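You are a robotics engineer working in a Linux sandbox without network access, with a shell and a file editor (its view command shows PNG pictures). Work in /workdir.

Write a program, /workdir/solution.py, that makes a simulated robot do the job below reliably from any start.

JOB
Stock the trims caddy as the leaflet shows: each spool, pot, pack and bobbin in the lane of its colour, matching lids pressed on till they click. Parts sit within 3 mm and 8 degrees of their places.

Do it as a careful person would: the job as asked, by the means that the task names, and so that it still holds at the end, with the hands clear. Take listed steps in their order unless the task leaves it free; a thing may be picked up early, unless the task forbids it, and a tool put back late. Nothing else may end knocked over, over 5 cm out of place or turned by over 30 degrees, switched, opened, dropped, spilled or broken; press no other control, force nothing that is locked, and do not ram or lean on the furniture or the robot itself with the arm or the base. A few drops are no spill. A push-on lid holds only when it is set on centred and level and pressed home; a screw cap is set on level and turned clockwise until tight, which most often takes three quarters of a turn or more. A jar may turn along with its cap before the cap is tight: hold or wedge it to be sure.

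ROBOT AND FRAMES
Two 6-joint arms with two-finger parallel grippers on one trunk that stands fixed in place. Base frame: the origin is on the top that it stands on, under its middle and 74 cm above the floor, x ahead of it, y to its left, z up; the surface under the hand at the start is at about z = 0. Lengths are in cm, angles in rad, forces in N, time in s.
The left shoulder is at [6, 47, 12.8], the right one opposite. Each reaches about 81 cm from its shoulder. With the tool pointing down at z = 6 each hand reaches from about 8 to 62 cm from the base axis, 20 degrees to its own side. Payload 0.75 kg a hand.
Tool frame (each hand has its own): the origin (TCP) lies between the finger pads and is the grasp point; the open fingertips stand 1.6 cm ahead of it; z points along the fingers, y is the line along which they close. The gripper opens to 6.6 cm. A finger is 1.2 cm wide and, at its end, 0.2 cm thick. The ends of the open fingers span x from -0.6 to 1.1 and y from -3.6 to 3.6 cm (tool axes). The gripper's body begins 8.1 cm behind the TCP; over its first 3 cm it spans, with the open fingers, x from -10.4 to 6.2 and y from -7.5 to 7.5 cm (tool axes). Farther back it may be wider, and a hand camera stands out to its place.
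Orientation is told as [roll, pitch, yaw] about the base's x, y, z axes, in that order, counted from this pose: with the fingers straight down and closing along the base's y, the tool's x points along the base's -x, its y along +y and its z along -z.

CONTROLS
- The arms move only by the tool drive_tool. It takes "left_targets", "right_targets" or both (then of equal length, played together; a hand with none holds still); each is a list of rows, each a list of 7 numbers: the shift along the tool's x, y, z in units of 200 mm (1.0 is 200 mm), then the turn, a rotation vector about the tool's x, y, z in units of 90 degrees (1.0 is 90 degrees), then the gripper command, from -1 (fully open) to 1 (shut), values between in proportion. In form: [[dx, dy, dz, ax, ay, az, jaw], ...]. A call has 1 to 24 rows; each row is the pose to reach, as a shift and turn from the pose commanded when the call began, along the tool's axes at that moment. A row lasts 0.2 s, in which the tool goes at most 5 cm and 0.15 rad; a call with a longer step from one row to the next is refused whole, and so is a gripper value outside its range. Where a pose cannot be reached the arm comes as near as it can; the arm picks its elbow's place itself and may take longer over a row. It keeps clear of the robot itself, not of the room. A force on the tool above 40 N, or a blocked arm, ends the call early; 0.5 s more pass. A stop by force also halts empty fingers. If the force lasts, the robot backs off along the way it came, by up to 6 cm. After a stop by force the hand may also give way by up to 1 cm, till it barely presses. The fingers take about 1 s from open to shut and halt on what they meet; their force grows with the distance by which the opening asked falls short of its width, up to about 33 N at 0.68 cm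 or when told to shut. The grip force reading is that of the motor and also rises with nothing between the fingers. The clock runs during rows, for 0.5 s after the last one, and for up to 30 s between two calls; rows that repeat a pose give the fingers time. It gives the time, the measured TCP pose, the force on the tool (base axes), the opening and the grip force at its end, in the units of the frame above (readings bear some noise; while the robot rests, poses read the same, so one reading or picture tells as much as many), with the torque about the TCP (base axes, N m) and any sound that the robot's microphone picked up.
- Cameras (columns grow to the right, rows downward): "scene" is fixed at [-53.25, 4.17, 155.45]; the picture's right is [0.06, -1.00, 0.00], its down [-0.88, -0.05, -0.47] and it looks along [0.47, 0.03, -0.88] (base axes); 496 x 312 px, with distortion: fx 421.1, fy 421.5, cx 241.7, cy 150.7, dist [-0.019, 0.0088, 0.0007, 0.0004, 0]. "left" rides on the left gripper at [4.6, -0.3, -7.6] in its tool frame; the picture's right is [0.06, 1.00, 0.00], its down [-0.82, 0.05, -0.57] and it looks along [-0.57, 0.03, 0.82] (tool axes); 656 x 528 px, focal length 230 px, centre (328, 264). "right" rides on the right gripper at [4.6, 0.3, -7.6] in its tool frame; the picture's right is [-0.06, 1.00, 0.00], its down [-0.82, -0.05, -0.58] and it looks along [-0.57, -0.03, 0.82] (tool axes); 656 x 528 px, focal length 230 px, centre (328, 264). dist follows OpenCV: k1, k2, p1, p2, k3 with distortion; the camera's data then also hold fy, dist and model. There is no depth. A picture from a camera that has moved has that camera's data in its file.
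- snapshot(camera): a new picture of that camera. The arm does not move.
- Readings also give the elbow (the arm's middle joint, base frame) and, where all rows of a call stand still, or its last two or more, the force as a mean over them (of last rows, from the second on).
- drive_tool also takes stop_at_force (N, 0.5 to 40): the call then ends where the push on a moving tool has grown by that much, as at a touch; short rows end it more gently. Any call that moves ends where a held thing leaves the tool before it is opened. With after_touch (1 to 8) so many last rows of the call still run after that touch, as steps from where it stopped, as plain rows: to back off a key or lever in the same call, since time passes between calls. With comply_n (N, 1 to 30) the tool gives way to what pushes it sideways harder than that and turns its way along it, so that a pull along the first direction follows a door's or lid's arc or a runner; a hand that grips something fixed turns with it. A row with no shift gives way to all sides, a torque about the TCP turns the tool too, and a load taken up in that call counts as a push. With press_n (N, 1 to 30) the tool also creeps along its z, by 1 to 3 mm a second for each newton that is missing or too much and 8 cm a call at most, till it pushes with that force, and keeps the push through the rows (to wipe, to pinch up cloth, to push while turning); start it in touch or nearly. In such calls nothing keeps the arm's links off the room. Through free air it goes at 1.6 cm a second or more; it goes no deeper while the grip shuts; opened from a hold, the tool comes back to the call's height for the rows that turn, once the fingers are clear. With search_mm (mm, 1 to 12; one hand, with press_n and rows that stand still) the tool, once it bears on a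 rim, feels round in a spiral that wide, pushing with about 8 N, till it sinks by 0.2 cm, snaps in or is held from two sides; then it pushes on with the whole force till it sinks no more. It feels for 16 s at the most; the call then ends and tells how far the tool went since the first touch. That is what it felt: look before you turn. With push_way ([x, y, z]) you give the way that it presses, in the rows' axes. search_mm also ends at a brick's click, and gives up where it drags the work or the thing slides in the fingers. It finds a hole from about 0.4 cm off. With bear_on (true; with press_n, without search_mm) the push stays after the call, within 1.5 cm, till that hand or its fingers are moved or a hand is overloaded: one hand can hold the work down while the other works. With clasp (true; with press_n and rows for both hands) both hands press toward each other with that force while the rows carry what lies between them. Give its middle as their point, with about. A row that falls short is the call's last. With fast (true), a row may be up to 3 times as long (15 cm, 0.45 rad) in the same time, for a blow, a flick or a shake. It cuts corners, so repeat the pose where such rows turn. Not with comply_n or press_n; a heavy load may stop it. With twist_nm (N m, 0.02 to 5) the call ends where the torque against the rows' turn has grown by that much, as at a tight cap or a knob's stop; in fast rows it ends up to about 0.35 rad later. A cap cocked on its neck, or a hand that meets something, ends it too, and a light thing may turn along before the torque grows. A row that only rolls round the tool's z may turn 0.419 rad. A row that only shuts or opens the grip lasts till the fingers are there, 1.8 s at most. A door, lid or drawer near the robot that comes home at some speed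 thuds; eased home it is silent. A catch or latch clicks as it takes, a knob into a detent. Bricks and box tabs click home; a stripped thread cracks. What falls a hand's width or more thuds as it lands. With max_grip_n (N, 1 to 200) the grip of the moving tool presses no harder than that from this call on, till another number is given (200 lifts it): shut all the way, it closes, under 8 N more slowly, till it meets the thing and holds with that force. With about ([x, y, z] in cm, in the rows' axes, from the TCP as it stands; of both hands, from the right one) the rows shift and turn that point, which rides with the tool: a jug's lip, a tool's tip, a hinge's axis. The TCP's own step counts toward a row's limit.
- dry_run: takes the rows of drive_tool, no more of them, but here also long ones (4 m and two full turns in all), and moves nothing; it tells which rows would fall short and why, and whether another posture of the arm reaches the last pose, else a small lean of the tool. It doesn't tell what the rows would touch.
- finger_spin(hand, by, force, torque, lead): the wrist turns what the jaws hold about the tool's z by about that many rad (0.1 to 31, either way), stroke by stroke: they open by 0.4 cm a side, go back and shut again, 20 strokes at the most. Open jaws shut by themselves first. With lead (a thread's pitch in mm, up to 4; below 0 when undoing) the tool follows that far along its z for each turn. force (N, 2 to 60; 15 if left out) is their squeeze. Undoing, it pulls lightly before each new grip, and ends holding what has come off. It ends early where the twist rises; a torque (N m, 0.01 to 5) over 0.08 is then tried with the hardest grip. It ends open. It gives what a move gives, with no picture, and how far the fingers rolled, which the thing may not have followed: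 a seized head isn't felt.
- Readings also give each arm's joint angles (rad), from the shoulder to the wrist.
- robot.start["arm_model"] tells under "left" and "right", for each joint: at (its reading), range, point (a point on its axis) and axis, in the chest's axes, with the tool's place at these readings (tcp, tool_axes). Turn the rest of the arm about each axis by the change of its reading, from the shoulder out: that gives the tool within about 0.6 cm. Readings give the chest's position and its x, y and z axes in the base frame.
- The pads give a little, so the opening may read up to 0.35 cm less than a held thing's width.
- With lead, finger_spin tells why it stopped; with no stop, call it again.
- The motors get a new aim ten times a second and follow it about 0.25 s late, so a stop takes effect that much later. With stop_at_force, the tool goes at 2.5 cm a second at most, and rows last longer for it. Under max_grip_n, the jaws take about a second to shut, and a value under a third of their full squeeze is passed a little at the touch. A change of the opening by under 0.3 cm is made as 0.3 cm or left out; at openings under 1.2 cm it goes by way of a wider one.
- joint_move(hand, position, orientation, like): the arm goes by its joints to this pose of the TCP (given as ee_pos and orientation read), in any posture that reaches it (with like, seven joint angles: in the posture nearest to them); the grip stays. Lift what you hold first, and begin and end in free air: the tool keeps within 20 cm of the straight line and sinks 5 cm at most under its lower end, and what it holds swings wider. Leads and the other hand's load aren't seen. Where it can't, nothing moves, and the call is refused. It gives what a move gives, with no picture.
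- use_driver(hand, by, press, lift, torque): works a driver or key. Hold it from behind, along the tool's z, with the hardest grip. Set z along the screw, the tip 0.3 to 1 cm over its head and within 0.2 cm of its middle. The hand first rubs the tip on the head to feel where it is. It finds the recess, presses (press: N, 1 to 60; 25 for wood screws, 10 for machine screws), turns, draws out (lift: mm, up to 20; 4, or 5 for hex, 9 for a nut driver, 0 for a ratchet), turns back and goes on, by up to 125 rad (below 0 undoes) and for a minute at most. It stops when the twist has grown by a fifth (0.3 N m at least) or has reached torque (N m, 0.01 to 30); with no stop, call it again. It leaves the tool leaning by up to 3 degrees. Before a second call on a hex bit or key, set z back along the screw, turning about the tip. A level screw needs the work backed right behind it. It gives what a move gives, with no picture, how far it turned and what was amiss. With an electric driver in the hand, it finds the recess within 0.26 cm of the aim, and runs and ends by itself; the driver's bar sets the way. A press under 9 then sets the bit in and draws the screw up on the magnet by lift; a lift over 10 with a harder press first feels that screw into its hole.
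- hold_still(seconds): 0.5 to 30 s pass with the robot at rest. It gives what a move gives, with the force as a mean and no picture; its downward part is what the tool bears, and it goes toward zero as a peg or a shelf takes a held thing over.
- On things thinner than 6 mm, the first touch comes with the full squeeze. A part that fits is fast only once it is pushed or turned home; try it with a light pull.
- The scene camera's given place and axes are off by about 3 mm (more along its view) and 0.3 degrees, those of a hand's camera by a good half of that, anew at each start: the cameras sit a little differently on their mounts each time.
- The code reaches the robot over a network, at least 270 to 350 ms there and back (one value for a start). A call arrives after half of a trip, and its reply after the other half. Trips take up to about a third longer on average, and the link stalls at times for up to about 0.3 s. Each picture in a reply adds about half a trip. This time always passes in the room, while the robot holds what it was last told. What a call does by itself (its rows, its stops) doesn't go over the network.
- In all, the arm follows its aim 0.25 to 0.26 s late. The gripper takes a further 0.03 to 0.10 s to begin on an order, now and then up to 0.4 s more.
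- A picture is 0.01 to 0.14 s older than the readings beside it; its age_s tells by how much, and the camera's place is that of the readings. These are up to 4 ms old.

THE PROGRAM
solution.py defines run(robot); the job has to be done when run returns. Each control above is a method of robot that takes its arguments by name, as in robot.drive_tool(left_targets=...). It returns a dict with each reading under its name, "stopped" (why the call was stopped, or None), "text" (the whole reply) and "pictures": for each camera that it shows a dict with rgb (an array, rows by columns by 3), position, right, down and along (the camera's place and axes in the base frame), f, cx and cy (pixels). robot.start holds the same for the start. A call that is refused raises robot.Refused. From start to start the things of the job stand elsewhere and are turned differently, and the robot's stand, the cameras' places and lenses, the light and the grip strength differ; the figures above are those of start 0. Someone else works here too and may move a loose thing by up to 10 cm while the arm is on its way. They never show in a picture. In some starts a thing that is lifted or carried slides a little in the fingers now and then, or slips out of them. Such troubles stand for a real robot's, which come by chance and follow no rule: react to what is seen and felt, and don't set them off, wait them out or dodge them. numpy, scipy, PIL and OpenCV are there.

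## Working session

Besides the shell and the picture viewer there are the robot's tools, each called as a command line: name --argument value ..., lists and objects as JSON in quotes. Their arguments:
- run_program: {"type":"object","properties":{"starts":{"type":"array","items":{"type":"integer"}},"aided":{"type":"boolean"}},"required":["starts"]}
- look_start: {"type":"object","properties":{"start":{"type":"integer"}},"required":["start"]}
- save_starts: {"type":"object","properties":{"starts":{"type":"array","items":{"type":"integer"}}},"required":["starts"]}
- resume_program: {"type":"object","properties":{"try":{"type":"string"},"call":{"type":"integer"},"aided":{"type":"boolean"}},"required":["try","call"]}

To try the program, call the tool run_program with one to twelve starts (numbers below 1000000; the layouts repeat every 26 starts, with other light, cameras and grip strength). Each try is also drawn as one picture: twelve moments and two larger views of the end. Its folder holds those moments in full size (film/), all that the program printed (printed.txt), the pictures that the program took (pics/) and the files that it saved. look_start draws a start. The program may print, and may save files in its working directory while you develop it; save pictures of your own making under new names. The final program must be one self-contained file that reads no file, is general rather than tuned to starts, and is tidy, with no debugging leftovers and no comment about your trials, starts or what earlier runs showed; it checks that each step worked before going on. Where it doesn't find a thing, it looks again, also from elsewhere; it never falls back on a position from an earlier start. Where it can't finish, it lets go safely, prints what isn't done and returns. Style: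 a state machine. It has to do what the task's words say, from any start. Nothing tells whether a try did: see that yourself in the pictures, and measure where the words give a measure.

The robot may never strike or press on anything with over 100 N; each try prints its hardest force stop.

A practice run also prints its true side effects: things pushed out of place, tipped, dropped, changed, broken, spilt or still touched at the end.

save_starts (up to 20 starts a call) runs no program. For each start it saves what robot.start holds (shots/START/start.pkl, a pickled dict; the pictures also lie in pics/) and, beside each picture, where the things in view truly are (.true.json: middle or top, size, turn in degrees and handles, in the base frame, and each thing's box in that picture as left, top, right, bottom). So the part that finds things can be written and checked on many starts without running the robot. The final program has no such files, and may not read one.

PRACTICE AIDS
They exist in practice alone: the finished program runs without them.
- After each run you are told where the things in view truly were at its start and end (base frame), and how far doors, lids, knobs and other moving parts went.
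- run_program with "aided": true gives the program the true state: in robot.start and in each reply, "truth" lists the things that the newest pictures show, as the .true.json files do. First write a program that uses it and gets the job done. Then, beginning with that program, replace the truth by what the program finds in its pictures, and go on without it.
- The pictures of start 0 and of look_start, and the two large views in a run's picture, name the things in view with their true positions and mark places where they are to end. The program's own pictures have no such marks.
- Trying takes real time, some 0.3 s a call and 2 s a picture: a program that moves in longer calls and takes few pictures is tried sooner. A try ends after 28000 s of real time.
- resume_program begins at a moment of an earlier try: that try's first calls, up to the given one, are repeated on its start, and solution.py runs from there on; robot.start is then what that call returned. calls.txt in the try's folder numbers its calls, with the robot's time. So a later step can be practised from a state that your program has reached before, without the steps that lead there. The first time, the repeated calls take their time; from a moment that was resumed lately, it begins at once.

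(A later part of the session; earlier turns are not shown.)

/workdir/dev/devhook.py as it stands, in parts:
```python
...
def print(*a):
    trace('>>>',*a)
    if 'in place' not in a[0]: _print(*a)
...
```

```bash
cd /workdir; sed -n '230,660p' runs/014_start2/trace.txt | cut -c1-150 | grep -v -E "track|choose" 
```

```text
   held #238 0.61/134 [ 0.   0.  -0.2 -0.  -0.1  0. ] true seat [-0.   0.1  8. ]|1
   Caddy #238 0.72/513 [-0.1 -0.2  0.1  0.1 -0.1  0. ]
[238 466s] insert  
   held #240 0.62/134 [-0.1 -0.1  0.3 -0.1  0.1 -0. ] true seat [-0.   0.1  3.4]|0
   Caddy #240 0.71/420 [-0.5  0.4  0.4  0.   0.1  0.1]
      slide #241 z 7.66 [-0.3 -0.3 -0.9] [ 0.1 -0.4  2.3] gap 3.85
      slide #242 z 7.01 [-0.2  0.2  1.5] [0.8 0.9 1.9] gap 3.85
      slide #243 z 6.36 [-0.2  0.3 -0.2] [1.3 1.5 1.7] gap 3.85
      slide #244 z 5.61 [-0.1  0.4  0.6] [0.5 0.4 2.5] gap 3.85
      slide #245 z 4.86 [0.1 0.  1.4] [-0.1  1.4 11.2] gap 3.85
[245 479s] release  true seat [-0.1  0.   0. ]|0
   Caddy #249 0.66/526 [-0.2 -0.1  0.2  0.1  0.1 -0. ]
   seated? pink pot #249 0.72/191 [-0.3  0.5 -0.  -0.1  0.  -0. ] true seat [-0.1  0.   0. ]|0
>>> pink pot: in place
[249 485s] approach white pot true at [25.6, -28.7, 2.5]|0
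   plan right cost 0.2 lean 0 grip [0.29 0.   1.7 ] 0 rest None
   Caddy #251 0.61/178 [-1.2  0.6  0.4  0.1  0.2 -0.1]
>>> white pot: it is not where it was
[251 488s] recover  
[251 488s] seek white pot true at [25.6, -28.7, 2.5]|0
   Caddy #253 0.67/396 [ 0.4 -0.4 -0.2 -0.1 -0.1  0.1]
   Caddy #255 0.48/112 [ 1.4 -0.8  0.6 -0.1 -0.   0.1]
   Caddy #257 0.00/0 [0. 0. 0. 0. 0. 0.]
   Caddy #259 0.55/485 [-0.6  0.1 -1.6 -0.  -0.2 -0.2]
   Caddy #253 0.67/395 [ 0.5 -0.1 -0.2 -0.1 -0.1  0.2]
   seated? white pot #253 0.33/111 [-0.3 -0.5  3.7 -0.8  0.4 -0. ] true at [25.6, -28.7, 2.5]|0
   Caddy #255 0.56/110 [ 0.8 -0.6  0.3 -0.   0.   0.2]
   seated? white pot #255 0.43/9 [-0.2 -0.1  0.7 -0.1  0.1 -0. ] true at [25.6, -28.7, 2.5]|0
   Caddy #257 0.00/0 [0. 0. 0. 0. 0. 0.]
   seated? white pot #257 0.00/0 [0. 0. 0. 0. 0. 0.] true at [25.6, -28.7, 2.5]|0
   Caddy #259 0.55/485 [ 0.1  0.1 -1.5 -0.  -0.2 -0. ]
   seated? white pot #259 0.43/196 [ 0.1 -0.3 -2.6  0.2 -0.3 -0. ] true at [25.6, -28.7, 2.5]|0
   found white pot 0.52 [ 25.11 -28.61   2.48] 10 true at [25.6, -28.7, 2.5]|0
   found white pot 0.54 [ 25.47 -28.36   2.85] 18 true at [25.6, -28.7, 2.5]|0
   found white pot 0.63 [ 24.73 -29.     2.01] 4 true at [25.6, -28.7, 2.5]|0
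[259 503s] approach white pot true at [25.6, -28.7, 2.5]|0
   plan right cost 0.2 lean 4 grip [0.29 0.   1.7 ] 0 rest None
   Caddy #261 0.49/198 [ 0.6 -0.1  1.3 -0.1  0.2  0.2]
[263 510s] grasp  
      slide #265 z 4.12 [ 0.6 -0.3 -0.4] [ 0.3 -0.1  2.3] gap 5.4
      slide #266 z 4.12 [-1.  -1.2 -1.3] [-2.7 -3.1 -0.1] gap 5.4
      slide #267 z 4.12 [-0.4 -0.4 -0.2] [-2.7 -1.5  0.1] gap 5.4
   held #271 0.68/138 [ 0.1 -0.   0.5  0.2 -0.3 -0. ] true at [25.7, -28.6, 8.1]|0
[271 524s] carry  
   held #273 0.63/136 [ 0.1  0.  -0.1 -0.1 -0.2  0. ] true seat [-0.   0.1  7.2]|0
   Caddy #273 0.69/427 [ 0.6 -0.1  0.5 -0.   0.1 -0.1]
[273 527s] insert  
   held #275 0.67/138 [-0.1 -0.   0.1  0.   0.3 -0. ] true seat [-0.2  0.2  3.4]|0
   Caddy #275 0.65/380 [-0.1  0.   0.5 -0.   0.1  0. ]
      slide #276 z 7.80 [-0.2 -0.6 -1.6] [ 3.2  6.8 -1.3] gap 3.85
      slide #277 z 7.15 [0.6 0.6 1.3] [0.1 0.8 1.4] gap 3.85
      slide #278 z 6.50 [-0.4 -1.   1.2] [-0.3  0.6  1.8] gap 3.85
      slide #279 z 5.75 [ 0.3 -0.7 -1.8] [-1.2 -0.3  1.8] gap 3.85
      slide #280 z 5.00 [0.2 0.1 1.7] [-0.3 -1.8  8.4] gap 3.85
[280 540s] release  true seat [-0.1  0.1  0. ]|0
   Caddy #284 0.61/474 [ 0.5 -0.4 -0.7 -0.1 -0.   0. ]
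   seated? white pot #284 0.75/193 [-0.4  0.3 -0.1  0.  -0.3  0. ] true seat [-0.1  0.1  0. ]|0
>>> white pot: in place
[284 545s] approach black lid true at [35.5, -28.0, 1.3]|0
   plan right cost 2.8 lean 10 grip [0.51 0.   1.33] 10 rest None
   Caddy #286 0.44/28 [-0.8  0.3  0.2  0.  -0.   0. ]
[288 552s] grasp  
      slide #290 z 2.82 [ 0.1 -0.4  0.7] [ 0.1 -0.4  1.9] gap 5.5
   held #294 0.87/111 [-0.5 -0.1 -0.2 -0.1 -0.7 -0. ] true at [35.5, -28.1, 6.7]|0
[294 562s] carry  
   held #297 0.75/110 [ 0.1  0.1  0.   0.3 -0.4 -0. ] true seat [0.  0.1 7.6]|0
   Caddy #297 0.70/372 [ 0.5 -0.5  0.1 -0.   0.2 -0.1]
[297 570s] insert  
   held #299 0.76/111 [-0.1  0.  -0.   0.3  0.4 -0. ] true seat [0.  0.1 2.4]|1
   Caddy #299 0.67/367 [ 0.4 -0.1  0.3  0.   0.1  0.1]
      slide #300 z 8.68 [-0.2  0.   1.7] [-1.3  0.6  1. ] gap 3.95
      slide #301 z 8.03 [-0.   0.3  3.6] [0.2 0.9 2.9] gap 3.95
      slide #302 z 7.38 [0.4 0.2 0.6] [1.  2.4 2.1] gap 3.95
      slide #303 z 6.63 [-0.2  0.2  1.6] [0.5 1.3 3. ] gap 3.95
      slide #304 z 6.21 [0.8 1.6 5. ] [-0.3  1.4  7.9] gap 3.95
[304 584s] press  
      press 18 {} [26.    9.79  6.63] [-1.8 -5.5 17.5]
   #306 drive_tool None snap
      press 30 {} [26.09  9.91  6.28] [ -6.3 -15.6  28.8]
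[306 587s] release  true seat [-0.1  0.2  0.2]|4
   Caddy #310 0.67/440 [-0.1  0.3  0.2  0.1  0.2 -0. ]
   seated? black lid #310 0.76/120 [-0.7  0.1  1.6  0.3  0.3  0. ] true seat [0.  0.1 0.1]|0
>>> black lid: in place
[310 594s] approach pink lid true at [32.0, -35.2, 1.3]|0
   plan right cost 0.0 lean 0 grip [0.29 0.   1.4 ] 0 rest None
   Caddy #315 0.44/9 [-0.3  0.   0.2 -0.  -0.  -0. ]
[317 608s] grasp  
      slide #319 z 2.83 [1.1 0.1 0.1] [1.4 0.1 2.2] gap 5.5
      slide #320 z 2.83 [-0.5 -0.   1.4] [ 3.7  1.5 -1.3] gap 5.5
      slide #321 z 2.83 [-0.7 -1.3 -1.8] [-4.  -1.2 -0.1] gap 5.5
      slide #322 z 2.83 [1.4 2.4 1.8] [ 0.2  0.4 -3.4] gap 5.5
      slide #323 z 2.83 [-0.2 -1.3 -0.7] [ 0.9 -0.1  1.9] gap 5.5
   held #327 0.63/95 [ 0.6 -0.1  0.3  0.1 -0.1 -0. ] true at [31.9, -35.4, 6.8]|0
[327 626s] carry  
   held #329 0.62/95 [-0.2  0.1  0.7  0.1 -0.   0. ] true seat [0.3 0.2 7.2]|0
   Caddy #329 0.72/461 [-0.9  0.4 -0.  -0.1  0.1 -0.1]
[329 631s] insert  
   held #331 0.61/94 [ 0.  -0.  -0.1 -0.1 -0.1 -0. ] true seat [-0.1  0.2  3. ]|0
   Caddy #331 0.71/388 [ 0.4  0.1  0.5  0.  -0.   0.1]
      slide #332 z 8.51 [-0.8 -0.4 -6.2] [ 3.9  6.9 -0.6] gap 3.98
      slide #333 z 7.86 [-0.9 -1.5  0.4] [2.4 7.7 0.2] gap 3.98
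      slide #334 z 7.21 [1.3 0.6 2.7] [1.6 2.  2.2] gap 3.98
      slide #335 z 6.46 [-0.6  0.5  0.9] [1.5 0.6 1.8] gap 3.98
      slide #336 z 6.04 [0.1 0.9 4.2] [-0.4 -2.1  8. ] gap 3.98
[336 644s] press  
   #337 drive_tool None snap
      press 18 {} [27.74  2.16  6.32] [-2.7 -4.5 20.5]
[337 646s] release  true seat [-0.2  0.   0.1]|1
   Caddy #341 0.72/412 [ 0.2 -0.  -0.3  0.   0.   0. ]
   seated? pink lid #341 0.58/145 [-0.2  0.   2.4 -0.2 -0.6  0. ] true seat [-0.1  0.   0.1]|0
>>> pink lid: in place
[341 651s] approach white lid true at [38.1, -17.5, 1.3]|0
   plan right cost 0.0 lean 0 grip [0.29 0.   1.4 ] 0 rest None
   Caddy #345 0.55/115 [-1.6  0.   0.2 -0.   0.1 -0. ]
[347 660s] grasp  
      slide #349 z 2.89 [ 0.7 -0.4  0.8] [0.1 1.  2.8] gap 5.47
      slide #350 z 2.89 [ 0.1 -1.2 -0.3] [0.8 0.2 1.3] gap 5.47
      slide #351 z 2.89 [ 0.2 -1.4 -1. ] [-3.5 -3.8  0.1] gap 5.47
      slide #352 z 2.89 [1.5 0.7 1. ] [ 2.3  1.4 -1.9] gap 5.47
      slide #353 z 2.89 [0.3 1.3 0.8] [ 2.8  3.1 -2.1] gap 5.47
   held #357 0.57/103 [ 0.3 -0.1 -0.6 -0.2  0.4  0. ] true at [38.0, -17.4, 6.7]|0
[357 676s] carry  
   held #359 0.58/103 [ 0.   0.1  0.1  0.4 -0.5 -0. ] true seat [ 0.1 -0.1  7.6]|1
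   Caddy #359 0.68/439 [-0.5  0.5  0.1 -0.1  0.1 -0. ]
[359 680s] insert  
   held #361 0.64/103 [-0.1 -0.1  0.4 -0.2  0.   0. ] true seat [-0.2  0.3  3.1]|1
   Caddy #361 0.65/380 [ 0.1 -0.3  0.2  0.   0.1  0. ]
      slide #362 z 8.73 [0.4 0.2 0.6] [-0.5 -0.7  0.7] gap 3.95
      slide #363 z 8.08 [0.3 0.2 0.7] [ 0.8 -0.1  1.8] gap 3.95
      slide #364 z 7.43 [-0.6  0.3  1.1] [-0.2  1.5  2.5] gap 3.95
      slide #365 z 6.68 [ 0.6 -0.1  0.4] [-0.9  0.8  4. ] gap 3.95
      slide #366 z 6.26 [0.6 0.7 4.5] [ 1.6  1.6 13.2] gap 3.95
[366 692s] press  
      press 18 {} [29.31 -5.74  6.67] [-0.5 -2.4 19.4]
   #368 drive_tool None snap
      press 30 {} [29.31 -5.59  6.17] [-4.7 -8.6 31.3]
[368 696s] release  true seat [-0.2  0.1  0.1]|1
   Caddy #372 0.65/392 [-0.  -0.   0.2  0.   0.  -0. ]
   seated? white lid #372 0.66/146 [-0.2  0.1  2.3 -0.9 -0.1  0. ] true seat [-0.1  0.1  0.1]|0
>>> white lid: in place
[372 703s] approach black pack true at [37.3, 35.8, 2.9]|0
   plan left cost 0.2 lean 10 grip [0.06 0.   2.33] 10 rest None
   Caddy #376 0.51/188 [0.7 1.6 0.3 0.  0.1 0.2]
[378 715s] grasp  
      slide #380 z 5.20 [-0.2  0.  -0.5] [0.2 0.2 1.8] gap 3.0
   held #384 0.84/96 [ 0.1  0.3  0.2  0.9 -1.  -0.3] true at [37.3, 35.7, 8.6]|1
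[384 724s] carry  
   held #386 0.56/96 [ 0.2  0.  -0.2  0.1 -0.1 -0. ] true seat [-0.2 -0.1  7.5]|1
   Caddy #386 0.63/323 [-0.3 -1.1 -0.2  0.1 -0.1 -0.1]
[386 729s] insert  
   held #388 0.67/96 [-1.  -0.3  0.9 -0.8  1.  -0.2] true seat [0.1 0.2 3.7]|1
   Caddy #388 0.63/317 [ 0.1 -0.   0.2  0.1 -0.1 -0.1]
      slide #389 z 9.06 [1.3 0.4 1.3] [ 2.5 -4.  -0.9] gap 1.45
      slide #390 z 8.41 [-0.9 -0.8 -1.9] [0.2 0.4 2. ] gap 1.45
      slide #391 z 7.76 [ 1.   0.2 -2. ] [-0.2 -1.8  1. ] gap 1.45
      slide #392 z 7.01 [ 1.3 -0.5  5.3] [-0.2  4.4 14.2] gap 1.45
      slide #393 z 6.56 [ 1.4 -0.5  9.7] [-2.5 10.6 24.9] gap 1.45
   held #396 0.68/96 [-0.2 -0.2  0.2 -0.7  0.4  0.1] true seat [0.1 0.2 3.3]|1
   Caddy #396 0.63/313 [-0.   0.   0.2  0.1 -0.1  0. ]
      slide #397 z 9.04 [ 0.9  0.2 -0.3] [ 3.  -4.2 -0.9] gap 1.45
      slide #398 z 8.39 [-0.5  1.1 -0.4] [ 0.2 -0.1  1. ] gap 1.45
      slide #399 z 7.74 [-0.6  0.  -0.9] [ 0.1 -0.8  1.4] gap 1.45
      slide #400 z 6.99 [-0.6 -0.2  0.2] [-0.8  0.   0.9] gap 1.45
      slide #401 z 5.96 [-0.5 -0.4  2.1] [-1.5  6.3 11.5] gap 1.45
[401 757s] release  true seat [0.2 0.1 0. ]|1
   Caddy #405 0.59/454 [ 0.2  0.4 -0.3 -0.1 -0.1 -0.1]
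   seated? black pack #405 0.65/139 [ 0.1 -0.5  4.5 -0.8 -2.7  1.2] true seat [0.2 0.1 0. ]|0
>>> black pack: it does not show in its place
[405 764s] recover  
[405 764s] seek black pack true seat [0.2 0.1 0. ]|0
   Caddy #407 0.59/605 [-0.8 -0.  -0.5  0.1 -0.1  0.1]
   Caddy #409 0.60/507 [-0.5 -0.2 -0.2 -0.   0.1 -0.2]
   Caddy #411 0.63/550 [ 1.9  0.6  0.2  0.  -0.1  0.1]
   Caddy #414 0.59/351 [-2.1 -0.  -0.  -0.1 -0.2 -0.2]
   Caddy #407 0.59/604 [ 0.8 -0.4 -0.5  0.1 -0.1  0.3]
   seated? black pack #407 0.81/161 [-0.3 -0.2  4.6 -1.3 -0.9 -0. ] true seat [0.2 0.1 0. ]|0
   Caddy #409 0.60/508 [ 0.2 -0.6 -0.3 -0.   0.1  0.1]
   seated? black pack #409 0.65/161 [ 0.6 -1.1  0.7 -3.5  0.8 -0. ] true seat [0.2 0.1 0. ]|0
[414 780s] approach pink pack true at [24.3, 26.6, 2.9]|0
   plan left cost 0.0 lean 0 grip [0.29 0.   2.3 ] 0 rest None
   Caddy #417 0.51/255 [ 2.1  0.1  0.6  0.   0.2 -0.1]
[419 792s] grasp  
      slide #421 z 5.09 [ 0.9 -1.  -0.2] [ 0.6 -1.   1.7] gap 2.95
      slide #422 z 5.09 [-0.4  0.3  1.7] [ 2.3 -1.9 -2. ] gap 2.95
      slide #423 z 5.09 [-0.  -0.2 -1.1] [-2.6  2.6  0.6] gap 2.95
      slide #424 z 5.09 [ 1.3 -0.5  2.1] [ 2.7 -2.  -1.6] gap 2.95
      slide #425 z 5.09 [-1.4  1.5 -2.7] [-0.6  1.6  0.1] gap 2.95
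   held #429 0.75/98 [ 0.5 -0.1  2.5 -1.3 -0.7 -0.1] true at [24.0, 26.7, 8.5]|2
[429 808s] carry  
   held #431 0.62/98 [-0.4 -0.7  0.6 -1.4  0.3  0.3] true seat [-0.1 -0.   7.2]|1
   Caddy #431 0.70/283 [-1.5 -0.4  0.1  0.1 -0.3  0.1]
[431 812s] insert  
   held #433 0.66/95 [ 0.5  0.7 -0.6  1.6 -0.8 -0.6] true seat [0.3 0.2 3.6]|2
   Caddy #433 0.69/285 [-0.3 -0.3  0.5 -0.1 -0.   0.1]
      slide #434 z 8.71 [-0.1 -0.3 -0.8] [ 0.  -1.3  1.1] gap 1.45
      slide #435 z 8.06 [-0.2 -0.2 -0.8] [-0.4  0.8  0.4] gap 1.45
      slide #436 z 7.41 [-0.7 -1.  -0.1] [ 0.5 -1.8  1.5] gap 1.45
      slide #437 z 6.66 [-0.3 -0.8  5. ] [-0.8  0.3 10.3] gap 1.45
      slide #438 z 6.21 [-0.3 -0.3  9. ] [-2.3  5.3 17.4] gap 1.45
   held #441 0.58/95 [-0.5  0.1  0.5  0.   0.3 -0.5] true seat [0.2 0.  3.9]|1
   Caddy #441 0.70/272 [-0.2  0.4  0.4 -0.1 -0.   0. ]
      slide #442 z 8.65 [ 0.7  0.3 -0.3] [0.6 0.  2.1] gap 1.45
      slide #443 z 8.00 [ 0.8 -1.4 -0.2] [-0.3 -0.6  1.2] gap 1.45
      slide #444 z 7.35 [-0.1 -0.7  1. ] [ 2.4 -4.9  0.7] gap 1.45
      slide #445 z 6.60 [-0.4  0.2  4.6] [ 0.2  3.  14.6] gap 1.45
      slide #446 z 6.15 [-0.5  1.9  6.7] [-3.8  9.6 18.3] gap 1.45
   held #449 0.73/97 [ 0.6  0.   0.2  0.2 -3.1 -0.1] true seat [0.1 0.2 3.6]|4
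   Caddy #449 0.70/261 [ 0.1 -0.1  0.4 -0.  -0.1  0. ]
      slide #450 z 8.61 [0.7 0.6 0.5] [-2.1  6.7 -1. ] gap 1.45
      slide #451 z 7.96 [ 0.7 -0.2  0.2] [-0.7 -0.8  1.9] gap 1.45
      slide #452 z 7.31 [ 0.2  0.8 -0.7] [0.5 0.5 0.1] gap 1.45
      slide #453 z 6.56 [0.2 0.6 3.4] [ 0.   2.6 12.4] gap 1.45
      slide #454 z 6.11 [-0.1  0.6 -1.5] [-1.2  1.5  3.3] gap 1.45
      slide #455 z 5.53 [0.  0.3 1.4] [-1.   1.4 10.1] gap 1.45
[455 858s] release  true seat [0.  0.1 0. ]|1
   Caddy #459 0.63/402 [-0.3 -0.   0.3 -0.1 -0.   0. ]
   seated? pink pack #459 0.86/139 [0.4 0.5 0.4 0.3 0.1 0.4] true seat [0.1 0.2 0. ]|0
>>> pink pack: in place
[459 864s] approach white pack true at [27.6, 37.8, 2.9]|0
   plan left cost 0.2 lean 10 grip [0.06 0.   2.33] 10 rest None
   Caddy #461 0.00/0 [0. 0. 0. 0. 0. 0.]
[463 873s] grasp  
      slide #465 z 5.24 [-0.4 -0.9 -0.1] [-0.3 -0.4  1.6] gap 2.95
      slide #466 z 5.24 [ 0.2 -0.5  1.9] [ 2.  -1.2 -1.7] gap 2.95
      slide #467 z 5.24 [-0.6  0.4 -0.9] [-2.6  0.5 -0.1] gap 2.95
      slide #468 z 5.24 [ 1.1 -0.7  1.8] [ 1.5 -0.3 -1.9] gap 2.95
      slide #469 z 5.24 [-0.   0.3 -2.7] [-0.5  1.1  2.2] gap 2.95
   held #473 0.75/94 [ 0.4 -0.1  0.7 -0.9 -0.4 -0.4] true at [27.6, 37.8, 8.8]|1
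[473 890s] carry  
   held #475 0.69/93 [ 0.7 -0.  -0.5 -0.3  0.5 -0.2] true seat [-0.2 -0.2  6.5]|2
   Caddy #475 0.75/271 [-0.6  0.4  0.4  0.  -0.3  0.1]
[475 896s] insert  
   held #477 0.75/92 [-0.3 -0.1  0.3  0.2  0.6  0.1] true seat [-0.1  0.2  3.4]|1
   Caddy #477 0.73/248 [ 0.3 -0.5  0.5 -0.1 -0.2 -0.2]
      slide #478 z 8.96 [ 1.2  0.1 -0.3] [ 1.8 -8.1 -0.3] gap 1.45
      slide #479 z 8.31 [-1.4  1.4 -2.3] [-0.6  3.6 -0.7] gap 1.45
      slide #480 z 7.66 [ 1.8 -1.5  4.7] [-2.   6.3 -1.1] gap 1.45
      slide #481 z 6.91 [ 1.6 -1.3  4.3] [-0.2  0.   7.7] gap 1.45
      slide #482 z 6.46 [ 1.3 -1.5  8.5] [ 0.4 -0.6 14. ] gap 1.45
   held #485 0.77/92 [-0.1  0.   0.   0.2 -0.   0. ] true seat [0.  0.  3.8]|1
   Caddy #485 0.74/250 [ 0.2  0.   0.5 -0.1 -0.2 -0. ]
      slide #486 z 8.97 [ 0.4 -0.6 -1. ] [ 0.  -1.2  1.7] gap 1.45
      slide #487 z 8.32 [ 0.6 -0.6  1.7] [ 0.  -0.4  2.6] gap 1.45
      slide #488 z 7.67 [ 0.5  0.4 -1. ] [ 0.  -2.   2.2] gap 1.45
      slide #489 z 6.92 [ 1.2 -0.1 -0.7] [ 0.6 -0.7  1.4] gap 1.45
      slide #490 z 5.89 [-0.2 -0.   1.3] [1.1 0.2 9.3] gap 1.45
[490 925s] release  true seat [-0.1  0.1  0. ]|1
   Caddy #494 0.66/297 [-0.2 -0.1  0.5 -0.1 -0.2  0.1]
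   seated? white pack #494 0.77/139 [-0.9 -0.4  1.   0.1  1.8 -0.1] true seat [0. 0. 0.]|0
>>> white pack: in place
[494 931s] approach black spool true at [43.2, 32.5, 3.7]|0
   plan left cost 0.0 lean 0 grip [0.29 0.   3.  ] 0 rest None
   Caddy #496 0.35/48 [ 0.9 -1.6  0.5  0.1  0.  -0.1]
[498 939s] grasp  
      slide #500 z 6.71 [-0.2 -1.2 -0.3] [ 0.1 -0.6  2.2] gap 4.95
      slide #501 z 6.71 [-1.3  0.6 -0.2] [ 3.  -2.3 -1. ] gap 4.95
      slide #502 z 6.71 [0.4 0.  0.6] [-4.1  1.5  0.6] gap 4.95
   held #506 0.79/117 [-0.5 -0.2  0.4 -1.1 -0.  -0. ] true at [43.2, 32.6, 9.4]|1
[506 953s] carry  
   held #509 0.73/117 [-0.  -0.  -0.   0.   0.1  0. ] true seat [-0.1 -0.2  7.6]|0
   Caddy #509 0.63/242 [ 0.4 -0.6  0.3  0.1 -0.3  0.2]
[509 958s] insert  
   held #511 0.72/117 [-0. -0.  0. -0.  0.  0.] true seat [-0.1  0.2  6.2]|0
   Caddy #511 0.59/233 [ 0.6 -0.1 -0.3 -0.1 -0.1 -0.2]
      slide #512 z 13.26 [ 0.1 -1.3  0.2] [0.1 1.5 1.3] gap 3.25
      slide #513 z 12.61 [-0.5  0.8  0.1] [ 3.5 -6.3  0.2] gap 3.25
      slide #514 z 11.96 [0.7 0.5 0.7] [0.8 0.6 2.1] gap 3.25
      slide #515 z 11.21 [ 1.8 -1.1  5.6] [ 0.1  0.8 14.7] gap 3.25
      slide #516 z 10.76 [ 2.2 -1.4  9.9] [ 0.1  0.1 20.4] gap 3.25
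   held #519 0.72/118 [-1.   0.   0.4  0.2  2.9  0. ] true seat [0.1 0.  6.2]|3
   Caddy #519 0.60/227 [ 0.1 -0.1 -0.2 -0.1 -0.  -0. ]
      slide #520 z 13.26 [ 0.3  0.2 -1.4] [ 3.6 -5.4  0. ] gap 3.25
      slide #521 z 12.61 [-0.4 -0.3  1.5] [ 3.2 -4.8 -0.1] gap 3.25
      slide #522 z 11.96 [ 0.6  0.6 -0.8] [0.4 0.5 1.5] gap 3.25
      slide #523 z 11.21 [0.5 0.9 5.3] [-2.7  4.2 12.1] gap 3.25
      slide #524 z 10.76 [ 2.5 -1.8  9.5] [-1.6  2.6 17.7] gap 3.25
   held #527 0.71/116 [-1.1  0.1  0.4  0.3  3.3  0. ] true seat [-0.   0.1  6. ]|4
   Caddy #527 0.62/219 [ 0.2  0.1 -0.4 -0.1 -0.  -0.1]
      slide #528 z 13.22 [-0.6  0.2 -0.2] [ 3.3 -5.2 -0.9] gap 3.25
      slide #529 z 12.57 [ 0.4  0.7 -1.1] [-0.3  0.3  1.1] gap 3.25
      slide #530 z 11.92 [0.5 0.6 0.5] [0.2 0.1 1.3] gap 3.25
      slide #531 z 11.17 [ 0.5 -0.3  5.7] [-0.1  1.  13.1] gap 3.25
      slide #532 z 10.72 [ 2.8 -2.8  9.4] [ 1.  -0.3 18.8] gap 3.25
   #533 drive_tool stopped in row 5 (left hand): it sank and bears again, or is held from two sides; the commanded pose is now the measured one None
      press 4 {'search_mm': 3} [33.   11.12  7.74] [-0.3  0.9  0.2]
      slide #534 z 7.52 [-1.4 -0.7  2.2] [-9.  10.3 10.8] gap 3.23
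[534 1008s] release  true seat [ 0.1 -0.1  0.1]|2
   Caddy #538 0.58/298 [-0.6 -0.1 -0.8 -0.  -0.1  0.2]
   seated? black spool #538 0.67/142 [-0.6 -0.4  0.5  1.2 -0.3 -0. ] true seat [ 0.  -0.2  0. ]|0
>>> black spool: in place
[538 1014s] approach pink spool true at [38.7, 19.7, 3.7]|0
   plan left cost 0.0 lean 0 grip [0.29 0.   3.  ] 0 rest None
   Caddy #541 0.50/111 [ 0.6 -1.3 -1.   0.1  0.2  0.3]
[543 1021s] grasp  
      slide #545 z 6.77 [ 0.2 -0.1 -2. ] [ 0.1 -1.4  1.1] gap 5.0
      slide #546 z 6.77 [-0.9  1.7  0.1] [ 2.8 -2.1 -1. ] gap 5.0
      slide #547 z 6.77 [ 1.5 -1.1  1.3] [-2.3  2.8  0.9] gap 5.0
      slide #548 z 6.77 [ 0.7 -0.7  0.1] [ 3.5 -3.7  0.4] gap 5.0
      slide #549 z 6.77 [-1.  -0.4 -0.2] [ 4.7 -4.1 -1.1] gap 5.0
   held #553 0.77/115 [ 0.   0.3 -0.5  0.2  0.7  0. ] true at [38.6, 19.7, 9.2]|0
[553 1038s] carry  
   held #556 0.75/115 [-0.   0.  -0.  -0.1  0.1  0. ] true seat [0.  0.  7.7]|1
   Caddy #556 0.69/228 [-1.7 -0.2 -0.5 -0.1 -0.1  0.3]
[556 1042s] insert  
   held #558 0.74/115 [-0.  -0.   0.  -0.   0.1 -0. ] true seat [0.2 0.1 6.3]|1
   Caddy #558 0.72/217 [ 0.3  0.3  0.  -0.1 -0.1 -0. ]
      slide #559 z 13.33 [-0.5 -0.1 -2.3] [ 5.1 -8.1  0.9] gap 3.25
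      slide #560 z 12.68 [ 0.  -0.8  2.3] [ 4.4 -5.9  0.4] gap 3.25
      slide #561 z 12.03 [-0.4 -0.2 -1.8] [ 0.7 -1.7  1.2] gap 3.25
      slide #562 z 11.28 [-0.  -0.7  4.9] [ 0.6 -2.2 11.7] gap 3.25
      slide #563 z 10.83 [ 1.4 -3.   9. ] [ 0.1 -1.4 21. ] gap 3.25
   held #566 0.79/113 [-1.4  0.1  0.4  0.4  4.6 -0. ] true seat [0.  0.  5.9]|4
   Caddy #566 0.70/211 [-0.2 -0.2  0.  -0.  -0.   0.1]
      slide #567 z 13.31 [0.9 1.5 0.1] [ 5.7 -6.8  1.2] gap 3.25
      slide #568 z 12.66 [1.2 0.2 0.3] [ 0.  -1.2  1.1] gap 3.25
      slide #569 z 12.01 [-0.8  0.7 -0.7] [-2.2  4.  -2.2] gap 3.25
      slide #570 z 11.26 [ 0.1 -1.   5.3] [ 0.  -1.5 11.5] gap 3.25
      slide #571 z 10.81 [ 0.5 -1.4  9.3] [ 0.2 -0.9 15.8] gap 3.25
   held #574 0.70/113 [ 0.3  0.3 -0.5  0.5  0.8 -0. ] true seat [ 0.1 -0.1  5.8]|1
   Caddy #574 0.69/197 [ 0.2  0.3  0.1 -0.   0.   0.1]
      slide #575 z 13.37 [-0.5  0.1 -0.5] [ 4.8 -8.1  0.3] gap 3.25
      slide #576 z 12.72 [ 0.7 -0.  -0.7] [ 5.3 -8.   1. ] gap 3.25
      slide #577 z 12.07 [-0.2  0.6 -0.9] [-0.7  2.  -0.5] gap 3.25
      slide #578 z 11.32 [ 0.2 -0.3  4.4] [-0.7  3.   4.2] gap 3.25
      slide #579 z 10.87 [ 0.8 -1.   8.8] [-3.3  3.9 10.4] gap 3.25
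   #580 drive_tool stopped in row 5 (left hand): it sank and bears again, or is held from two sides; the commanded pose is now the measured one None
      press 4 {'search_mm': 3} [34.34  3.18  7.76] [ 1.8 -1.1  1.5]
      slide #581 z 7.67 [-0.4  0.3  3.2] [-3.5  7.1 -1.4] gap 3.25
[581 1094s] release  true seat [ 0.  -0.1  0.3]|1
   Caddy #585 0.62/257 [-0.2 -0.1 -0.1  0.  -0.  -0.1]
   seated? pink spool #585 0.69/141 [ 0.4 -0.9  1.1  0.9 -1.1  0. ] true seat [-0.  -0.2  0. ]|0
>>> pink spool: in place
[585 1100s] approach white spool true at [47.8, 22.7, 3.7]|0
   plan left cost 0.7 lean 20 grip [-0.17  0.    3.02] 20 rest None
   Caddy #588 0.42/114 [ 1.7 -0.3  0.2  0.  -0.  -0.2]
[590 1108s] grasp  
      slide #592 z 6.81 [ 1.3 -0.6  1.7] [-0.2  1.   1.4] gap 5.0
      slide #593 z 6.81 [-1.2 -0.1 -1.9] [-1.3  2.1 -1.1] gap 5.0
      slide #594 z 6.81 [ 2.4 -2.   2.9] [ 0.5  0.  -3. ] gap 5.0
      slide #595 z 6.81 [-0.4 -0.5  2.1] [ 4.  -2.4 -1.1] gap 5.0
      slide #596 z 6.81 [-1.2 -0.3 -0. ] [-2.9  2.5  0.1] gap 5.0
   held #600 0.69/116 [-0.7  0.1 -0.3 -0.3  0.8  0. ] true at [47.8, 22.8, 9.2]|0
[600 1125s] carry  
   held #602 0.73/115 [-0.  -0.   0.   0.1 -0.1 -0. ] true seat [-0.1  0.   7.8]|1
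   Caddy #602 0.75/107 [-0.4 -0.3 -0.2  0.2 -0.2 -0. ]
[602 1129s] insert  
   held #604 0.69/115 [-0.   0.   0.2  0.  -1.  -0. ] true seat [0.  0.3 6.1]|1
   Caddy #604 0.73/103 [-0.6 -0.6  0.5  0.  -0.1 -0.1]
      slide #605 z 13.40 [-0.   0.8 -2.2] [-0.9  1.6  0.6] gap 3.33
      slide #606 z 12.75 [ 0.7  1.  -0.5] [-1.2  0.8  1.1] gap 3.33
      slide #607 z 12.10 [ 0.4 -0.3 -1.5] [ 1.  -2.1  1.5] gap 3.33
      slide #608 z 11.35 [ 0.1 -0.5 -1.5] [ 4.  -7.6  1.1] gap 3.3
      slide #609 z 7.70 [-0.4  0.   1.9] [-0.3  1.2  4. ] gap 3.3
[609 1144s] release  true seat [-0.2 -0.1  0. ]|1
   Caddy #613 0.61/157 [ 0.4  0.3 -0.1  0.  -0.1  0. ]
   seated? white spool #613 0.74/148 [-0.2 -0.6  0.7  0.1 -0.6 -0. ] true seat [-0.2 -0.1  0. ]|0
>>> white spool: in place
[613 1150s] inspect  
   Caddy #615 0.71/318 [ 0.3  0.9 -0.8 -0.1 -0.1 -0.1]
   seated? black bobbin #615 0.00/0 [0. 0. 0. 0. 0. 0.] true seat [-0.  0.  0.]|0
   Caddy #617 0.64/247 [-0.   0.9 -0.4 -0.1  0.1 -0.1]
   seated? black bobbin #617 0.00/0 [0. 0. 0. 0. 0. 0.] true seat [-0.  0.  0.]|0
   Caddy #619 0.68/289 [ 0.2  0.8 -0.4 -0.  -0.4 -0.1]
   seated? black bobbin #619 0.70/98 [ 0.3  0.4  0.4  0.3 -0.1 -0. ] true seat [-0.  0.  0.]|0
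   Caddy #615 0.71/318 [ 0.3  0.9 -0.8 -0.1 -0.1 -0.1]
   seated? pink bobbin #615 0.71/97 [-0.4 -0.5 -0.   0.6  0.3  0. ] true seat [-0.1 -0.   0. ]|0
   Caddy #615 0.71/318 [ 0.3  0.9 -0.8 -0.1 -0.1 -0.1]
   seated? white bobbin #615 0.72/98 [-0.5 -0.8  0.1  0.2 -0.2 -0. ] true seat [-0.1  0.1  0. ]|0
   Caddy #615 0.71/318 [ 0.3  0.9 -0.8 -0.1 -0.1 -0.1]
   seated? black lid #615 0.50/26 [-0.4 -0.1  1.3 -0.2  0.  -0. ] true seat [0.  0.1 0.1]|0
   Caddy #617 0.64/247 [-0.   0.9 -0.4 -0.1  0.1 -0.1]
   seated? black lid #617 0.00/0 [0. 0. 0. 0. 0. 0.] true seat [0.  0.1 0.1]|0
   Caddy #619 0.68/289 [ 0.2  0.8 -0.4 -0.  -0.4 -0.1]
   seated? black lid #619 0.55/133 [ 0.1  0.7  1.9 -0.6 -0.6  0. ] true seat [0.  0.1 0.1]|0
   Caddy #615 0.71/318 [ 0.3  0.9 -0.8 -0.1 -0.1 -0.1]
   seated? pink lid #615 0.69/143 [-0.7  0.2  1.1  1.2 -1.3  0. ] true seat [-0.1  0.   0.1]|0
   Caddy #615 0.71/318 [ 0.3  0.9 -0.8 -0.1 -0.1 -0.1]
   seated? white lid #615 0.61/144 [-0.3  0.4  1.3  0.7 -0.7  0. ] true seat [-0.2  0.1  0.1]|0
   Caddy #615 0.71/318 [ 0.3  0.9 -0.8 -0.1 -0.1 -0.1]
   seated? black pack #615 0.00/0 [0. 0. 0. 0. 0. 0.] true seat [0.2 0.1 0. ]|0
   Caddy #617 0.64/247 [-0.   0.9 -0.4 -0.1  0.1 -0.1]
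   seated? black pack #617 0.00/0 [0. 0. 0. 0. 0. 0.] true seat [0.2 0.1 0. ]|0
   Caddy #619 0.68/289 [ 0.2  0.8 -0.4 -0.  -0.4 -0.1]
   seated? black pack #619 0.70/195 [ 0.6  1.7 -0.  -0.1  0.2 -0. ] true seat [0.2 0.1 0. ]|0
   Caddy #615 0.71/318 [ 0.3  0.9 -0.8 -0.1 -0.1 -0.1]
   seated? pink pack #615 0.80/161 [ 0.4  0.3 -0.6 -0.1 -0.1  0.5] true seat [0.  0.1 0. ]|0
   Caddy #615 0.71/318 [ 0.3  0.9 -0.8 -0.1 -0.1 -0.1]
   seated? white pack #615 0.82/123 [ 0.1 -0.   0.   0.4  0.6  0.4] true seat [-0.1  0.1  0. ]|0
   Caddy #615 0.71/318 [ 0.3  0.9 -0.8 -0.1 -0.1 -0.1]
   seated? black spool #615 0.77/101 [-0.1 -0.6 -0.2 -0.4 -0.5 -0. ] true seat [-0.1 -0.1  0. ]|0
   Caddy #615 0.71/318 [ 0.3  0.9 -0.8 -0.1 -0.1 -0.1]
   seated? pink spool #615 0.76/147 [ 0.  -1.6  0.9  0.1 -0.  -0. ] true seat [-0.  -0.2  0. ]|0
   Caddy #615 0.71/318 [ 0.3  0.9 -0.8 -0.1 -0.1 -0.1]
   seated? white spool #615 0.80/152 [-0.3 -0.8  0.7  0.3  0.1  0. ] true seat [-0.2 -0.1  0. ]|0
[621 1165s] finish  
>>> The caddy is stocked.
```

```bash
cd /workdir; python - <<'E'
import json,glob,collections
S=collections.defaultdict(list)
for f in glob.glob('shots/*/pics/*.true.json'):
    d=json.load(open(f))
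    L=d if isinstance(d,list) else d.get('things',d)
    for t in L:
        S[t['name']].append(tuple(t.get('size',())))
for k,v in S.items(): print(k,collections.Counter(v).most_common(4))
print(L[0])
E
```

```text
trims caddy [((25.0, 21.0, 5.8), 78)]
black trims spool [((3.5, 3.3, 5.8), 78)]
black ring pot [((4.0, 4.0, 3.3), 69)]
black hook tape pack [((5.2, 1.6, 4.2), 78)]
black plastic bobbin [((2.6, 2.5, 1.0), 72)]
pink trims spool [((3.5, 3.3, 5.8), 78)]
pink ring pot [((4.0, 4.0, 3.3), 78)]
pink hook tape pack [((5.2, 1.6, 4.2), 75)]
pink plastic bobbin [((2.6, 2.5, 1.0), 75)]
white trims spool [((3.5, 3.3, 5.8), 78)]
white ring pot [((4.0, 4.0, 3.3), 78)]
white hook tape pack [((5.2, 1.6, 4.2), 78)]
white plastic bobbin [((2.6, 2.5, 1.0), 69)]
black pot lid [((4.1, 4.1, 1.0), 75)]
pink pot lid [((4.1, 4.1, 1.0), 78)]
white pot lid [((4.1, 4.1, 1.0), 78)]
pot board [((22.0, 27.0, 0.8), 24)]
spool board [((22.0, 27.0, 0.8), 6)]
trims caddy leaflet [((42.0, 19.3, 26.5), 3)]
{'name': 'trims caddy', 'centre': [27.6, 5.3, 2.9], 'size': [25.0, 21.0, 5.8], 'yaw': -167.0, 'tilt': 0, 'foot_top_z': [0.0, 5.8], 'box': [101, 0, 337, 215]}
```

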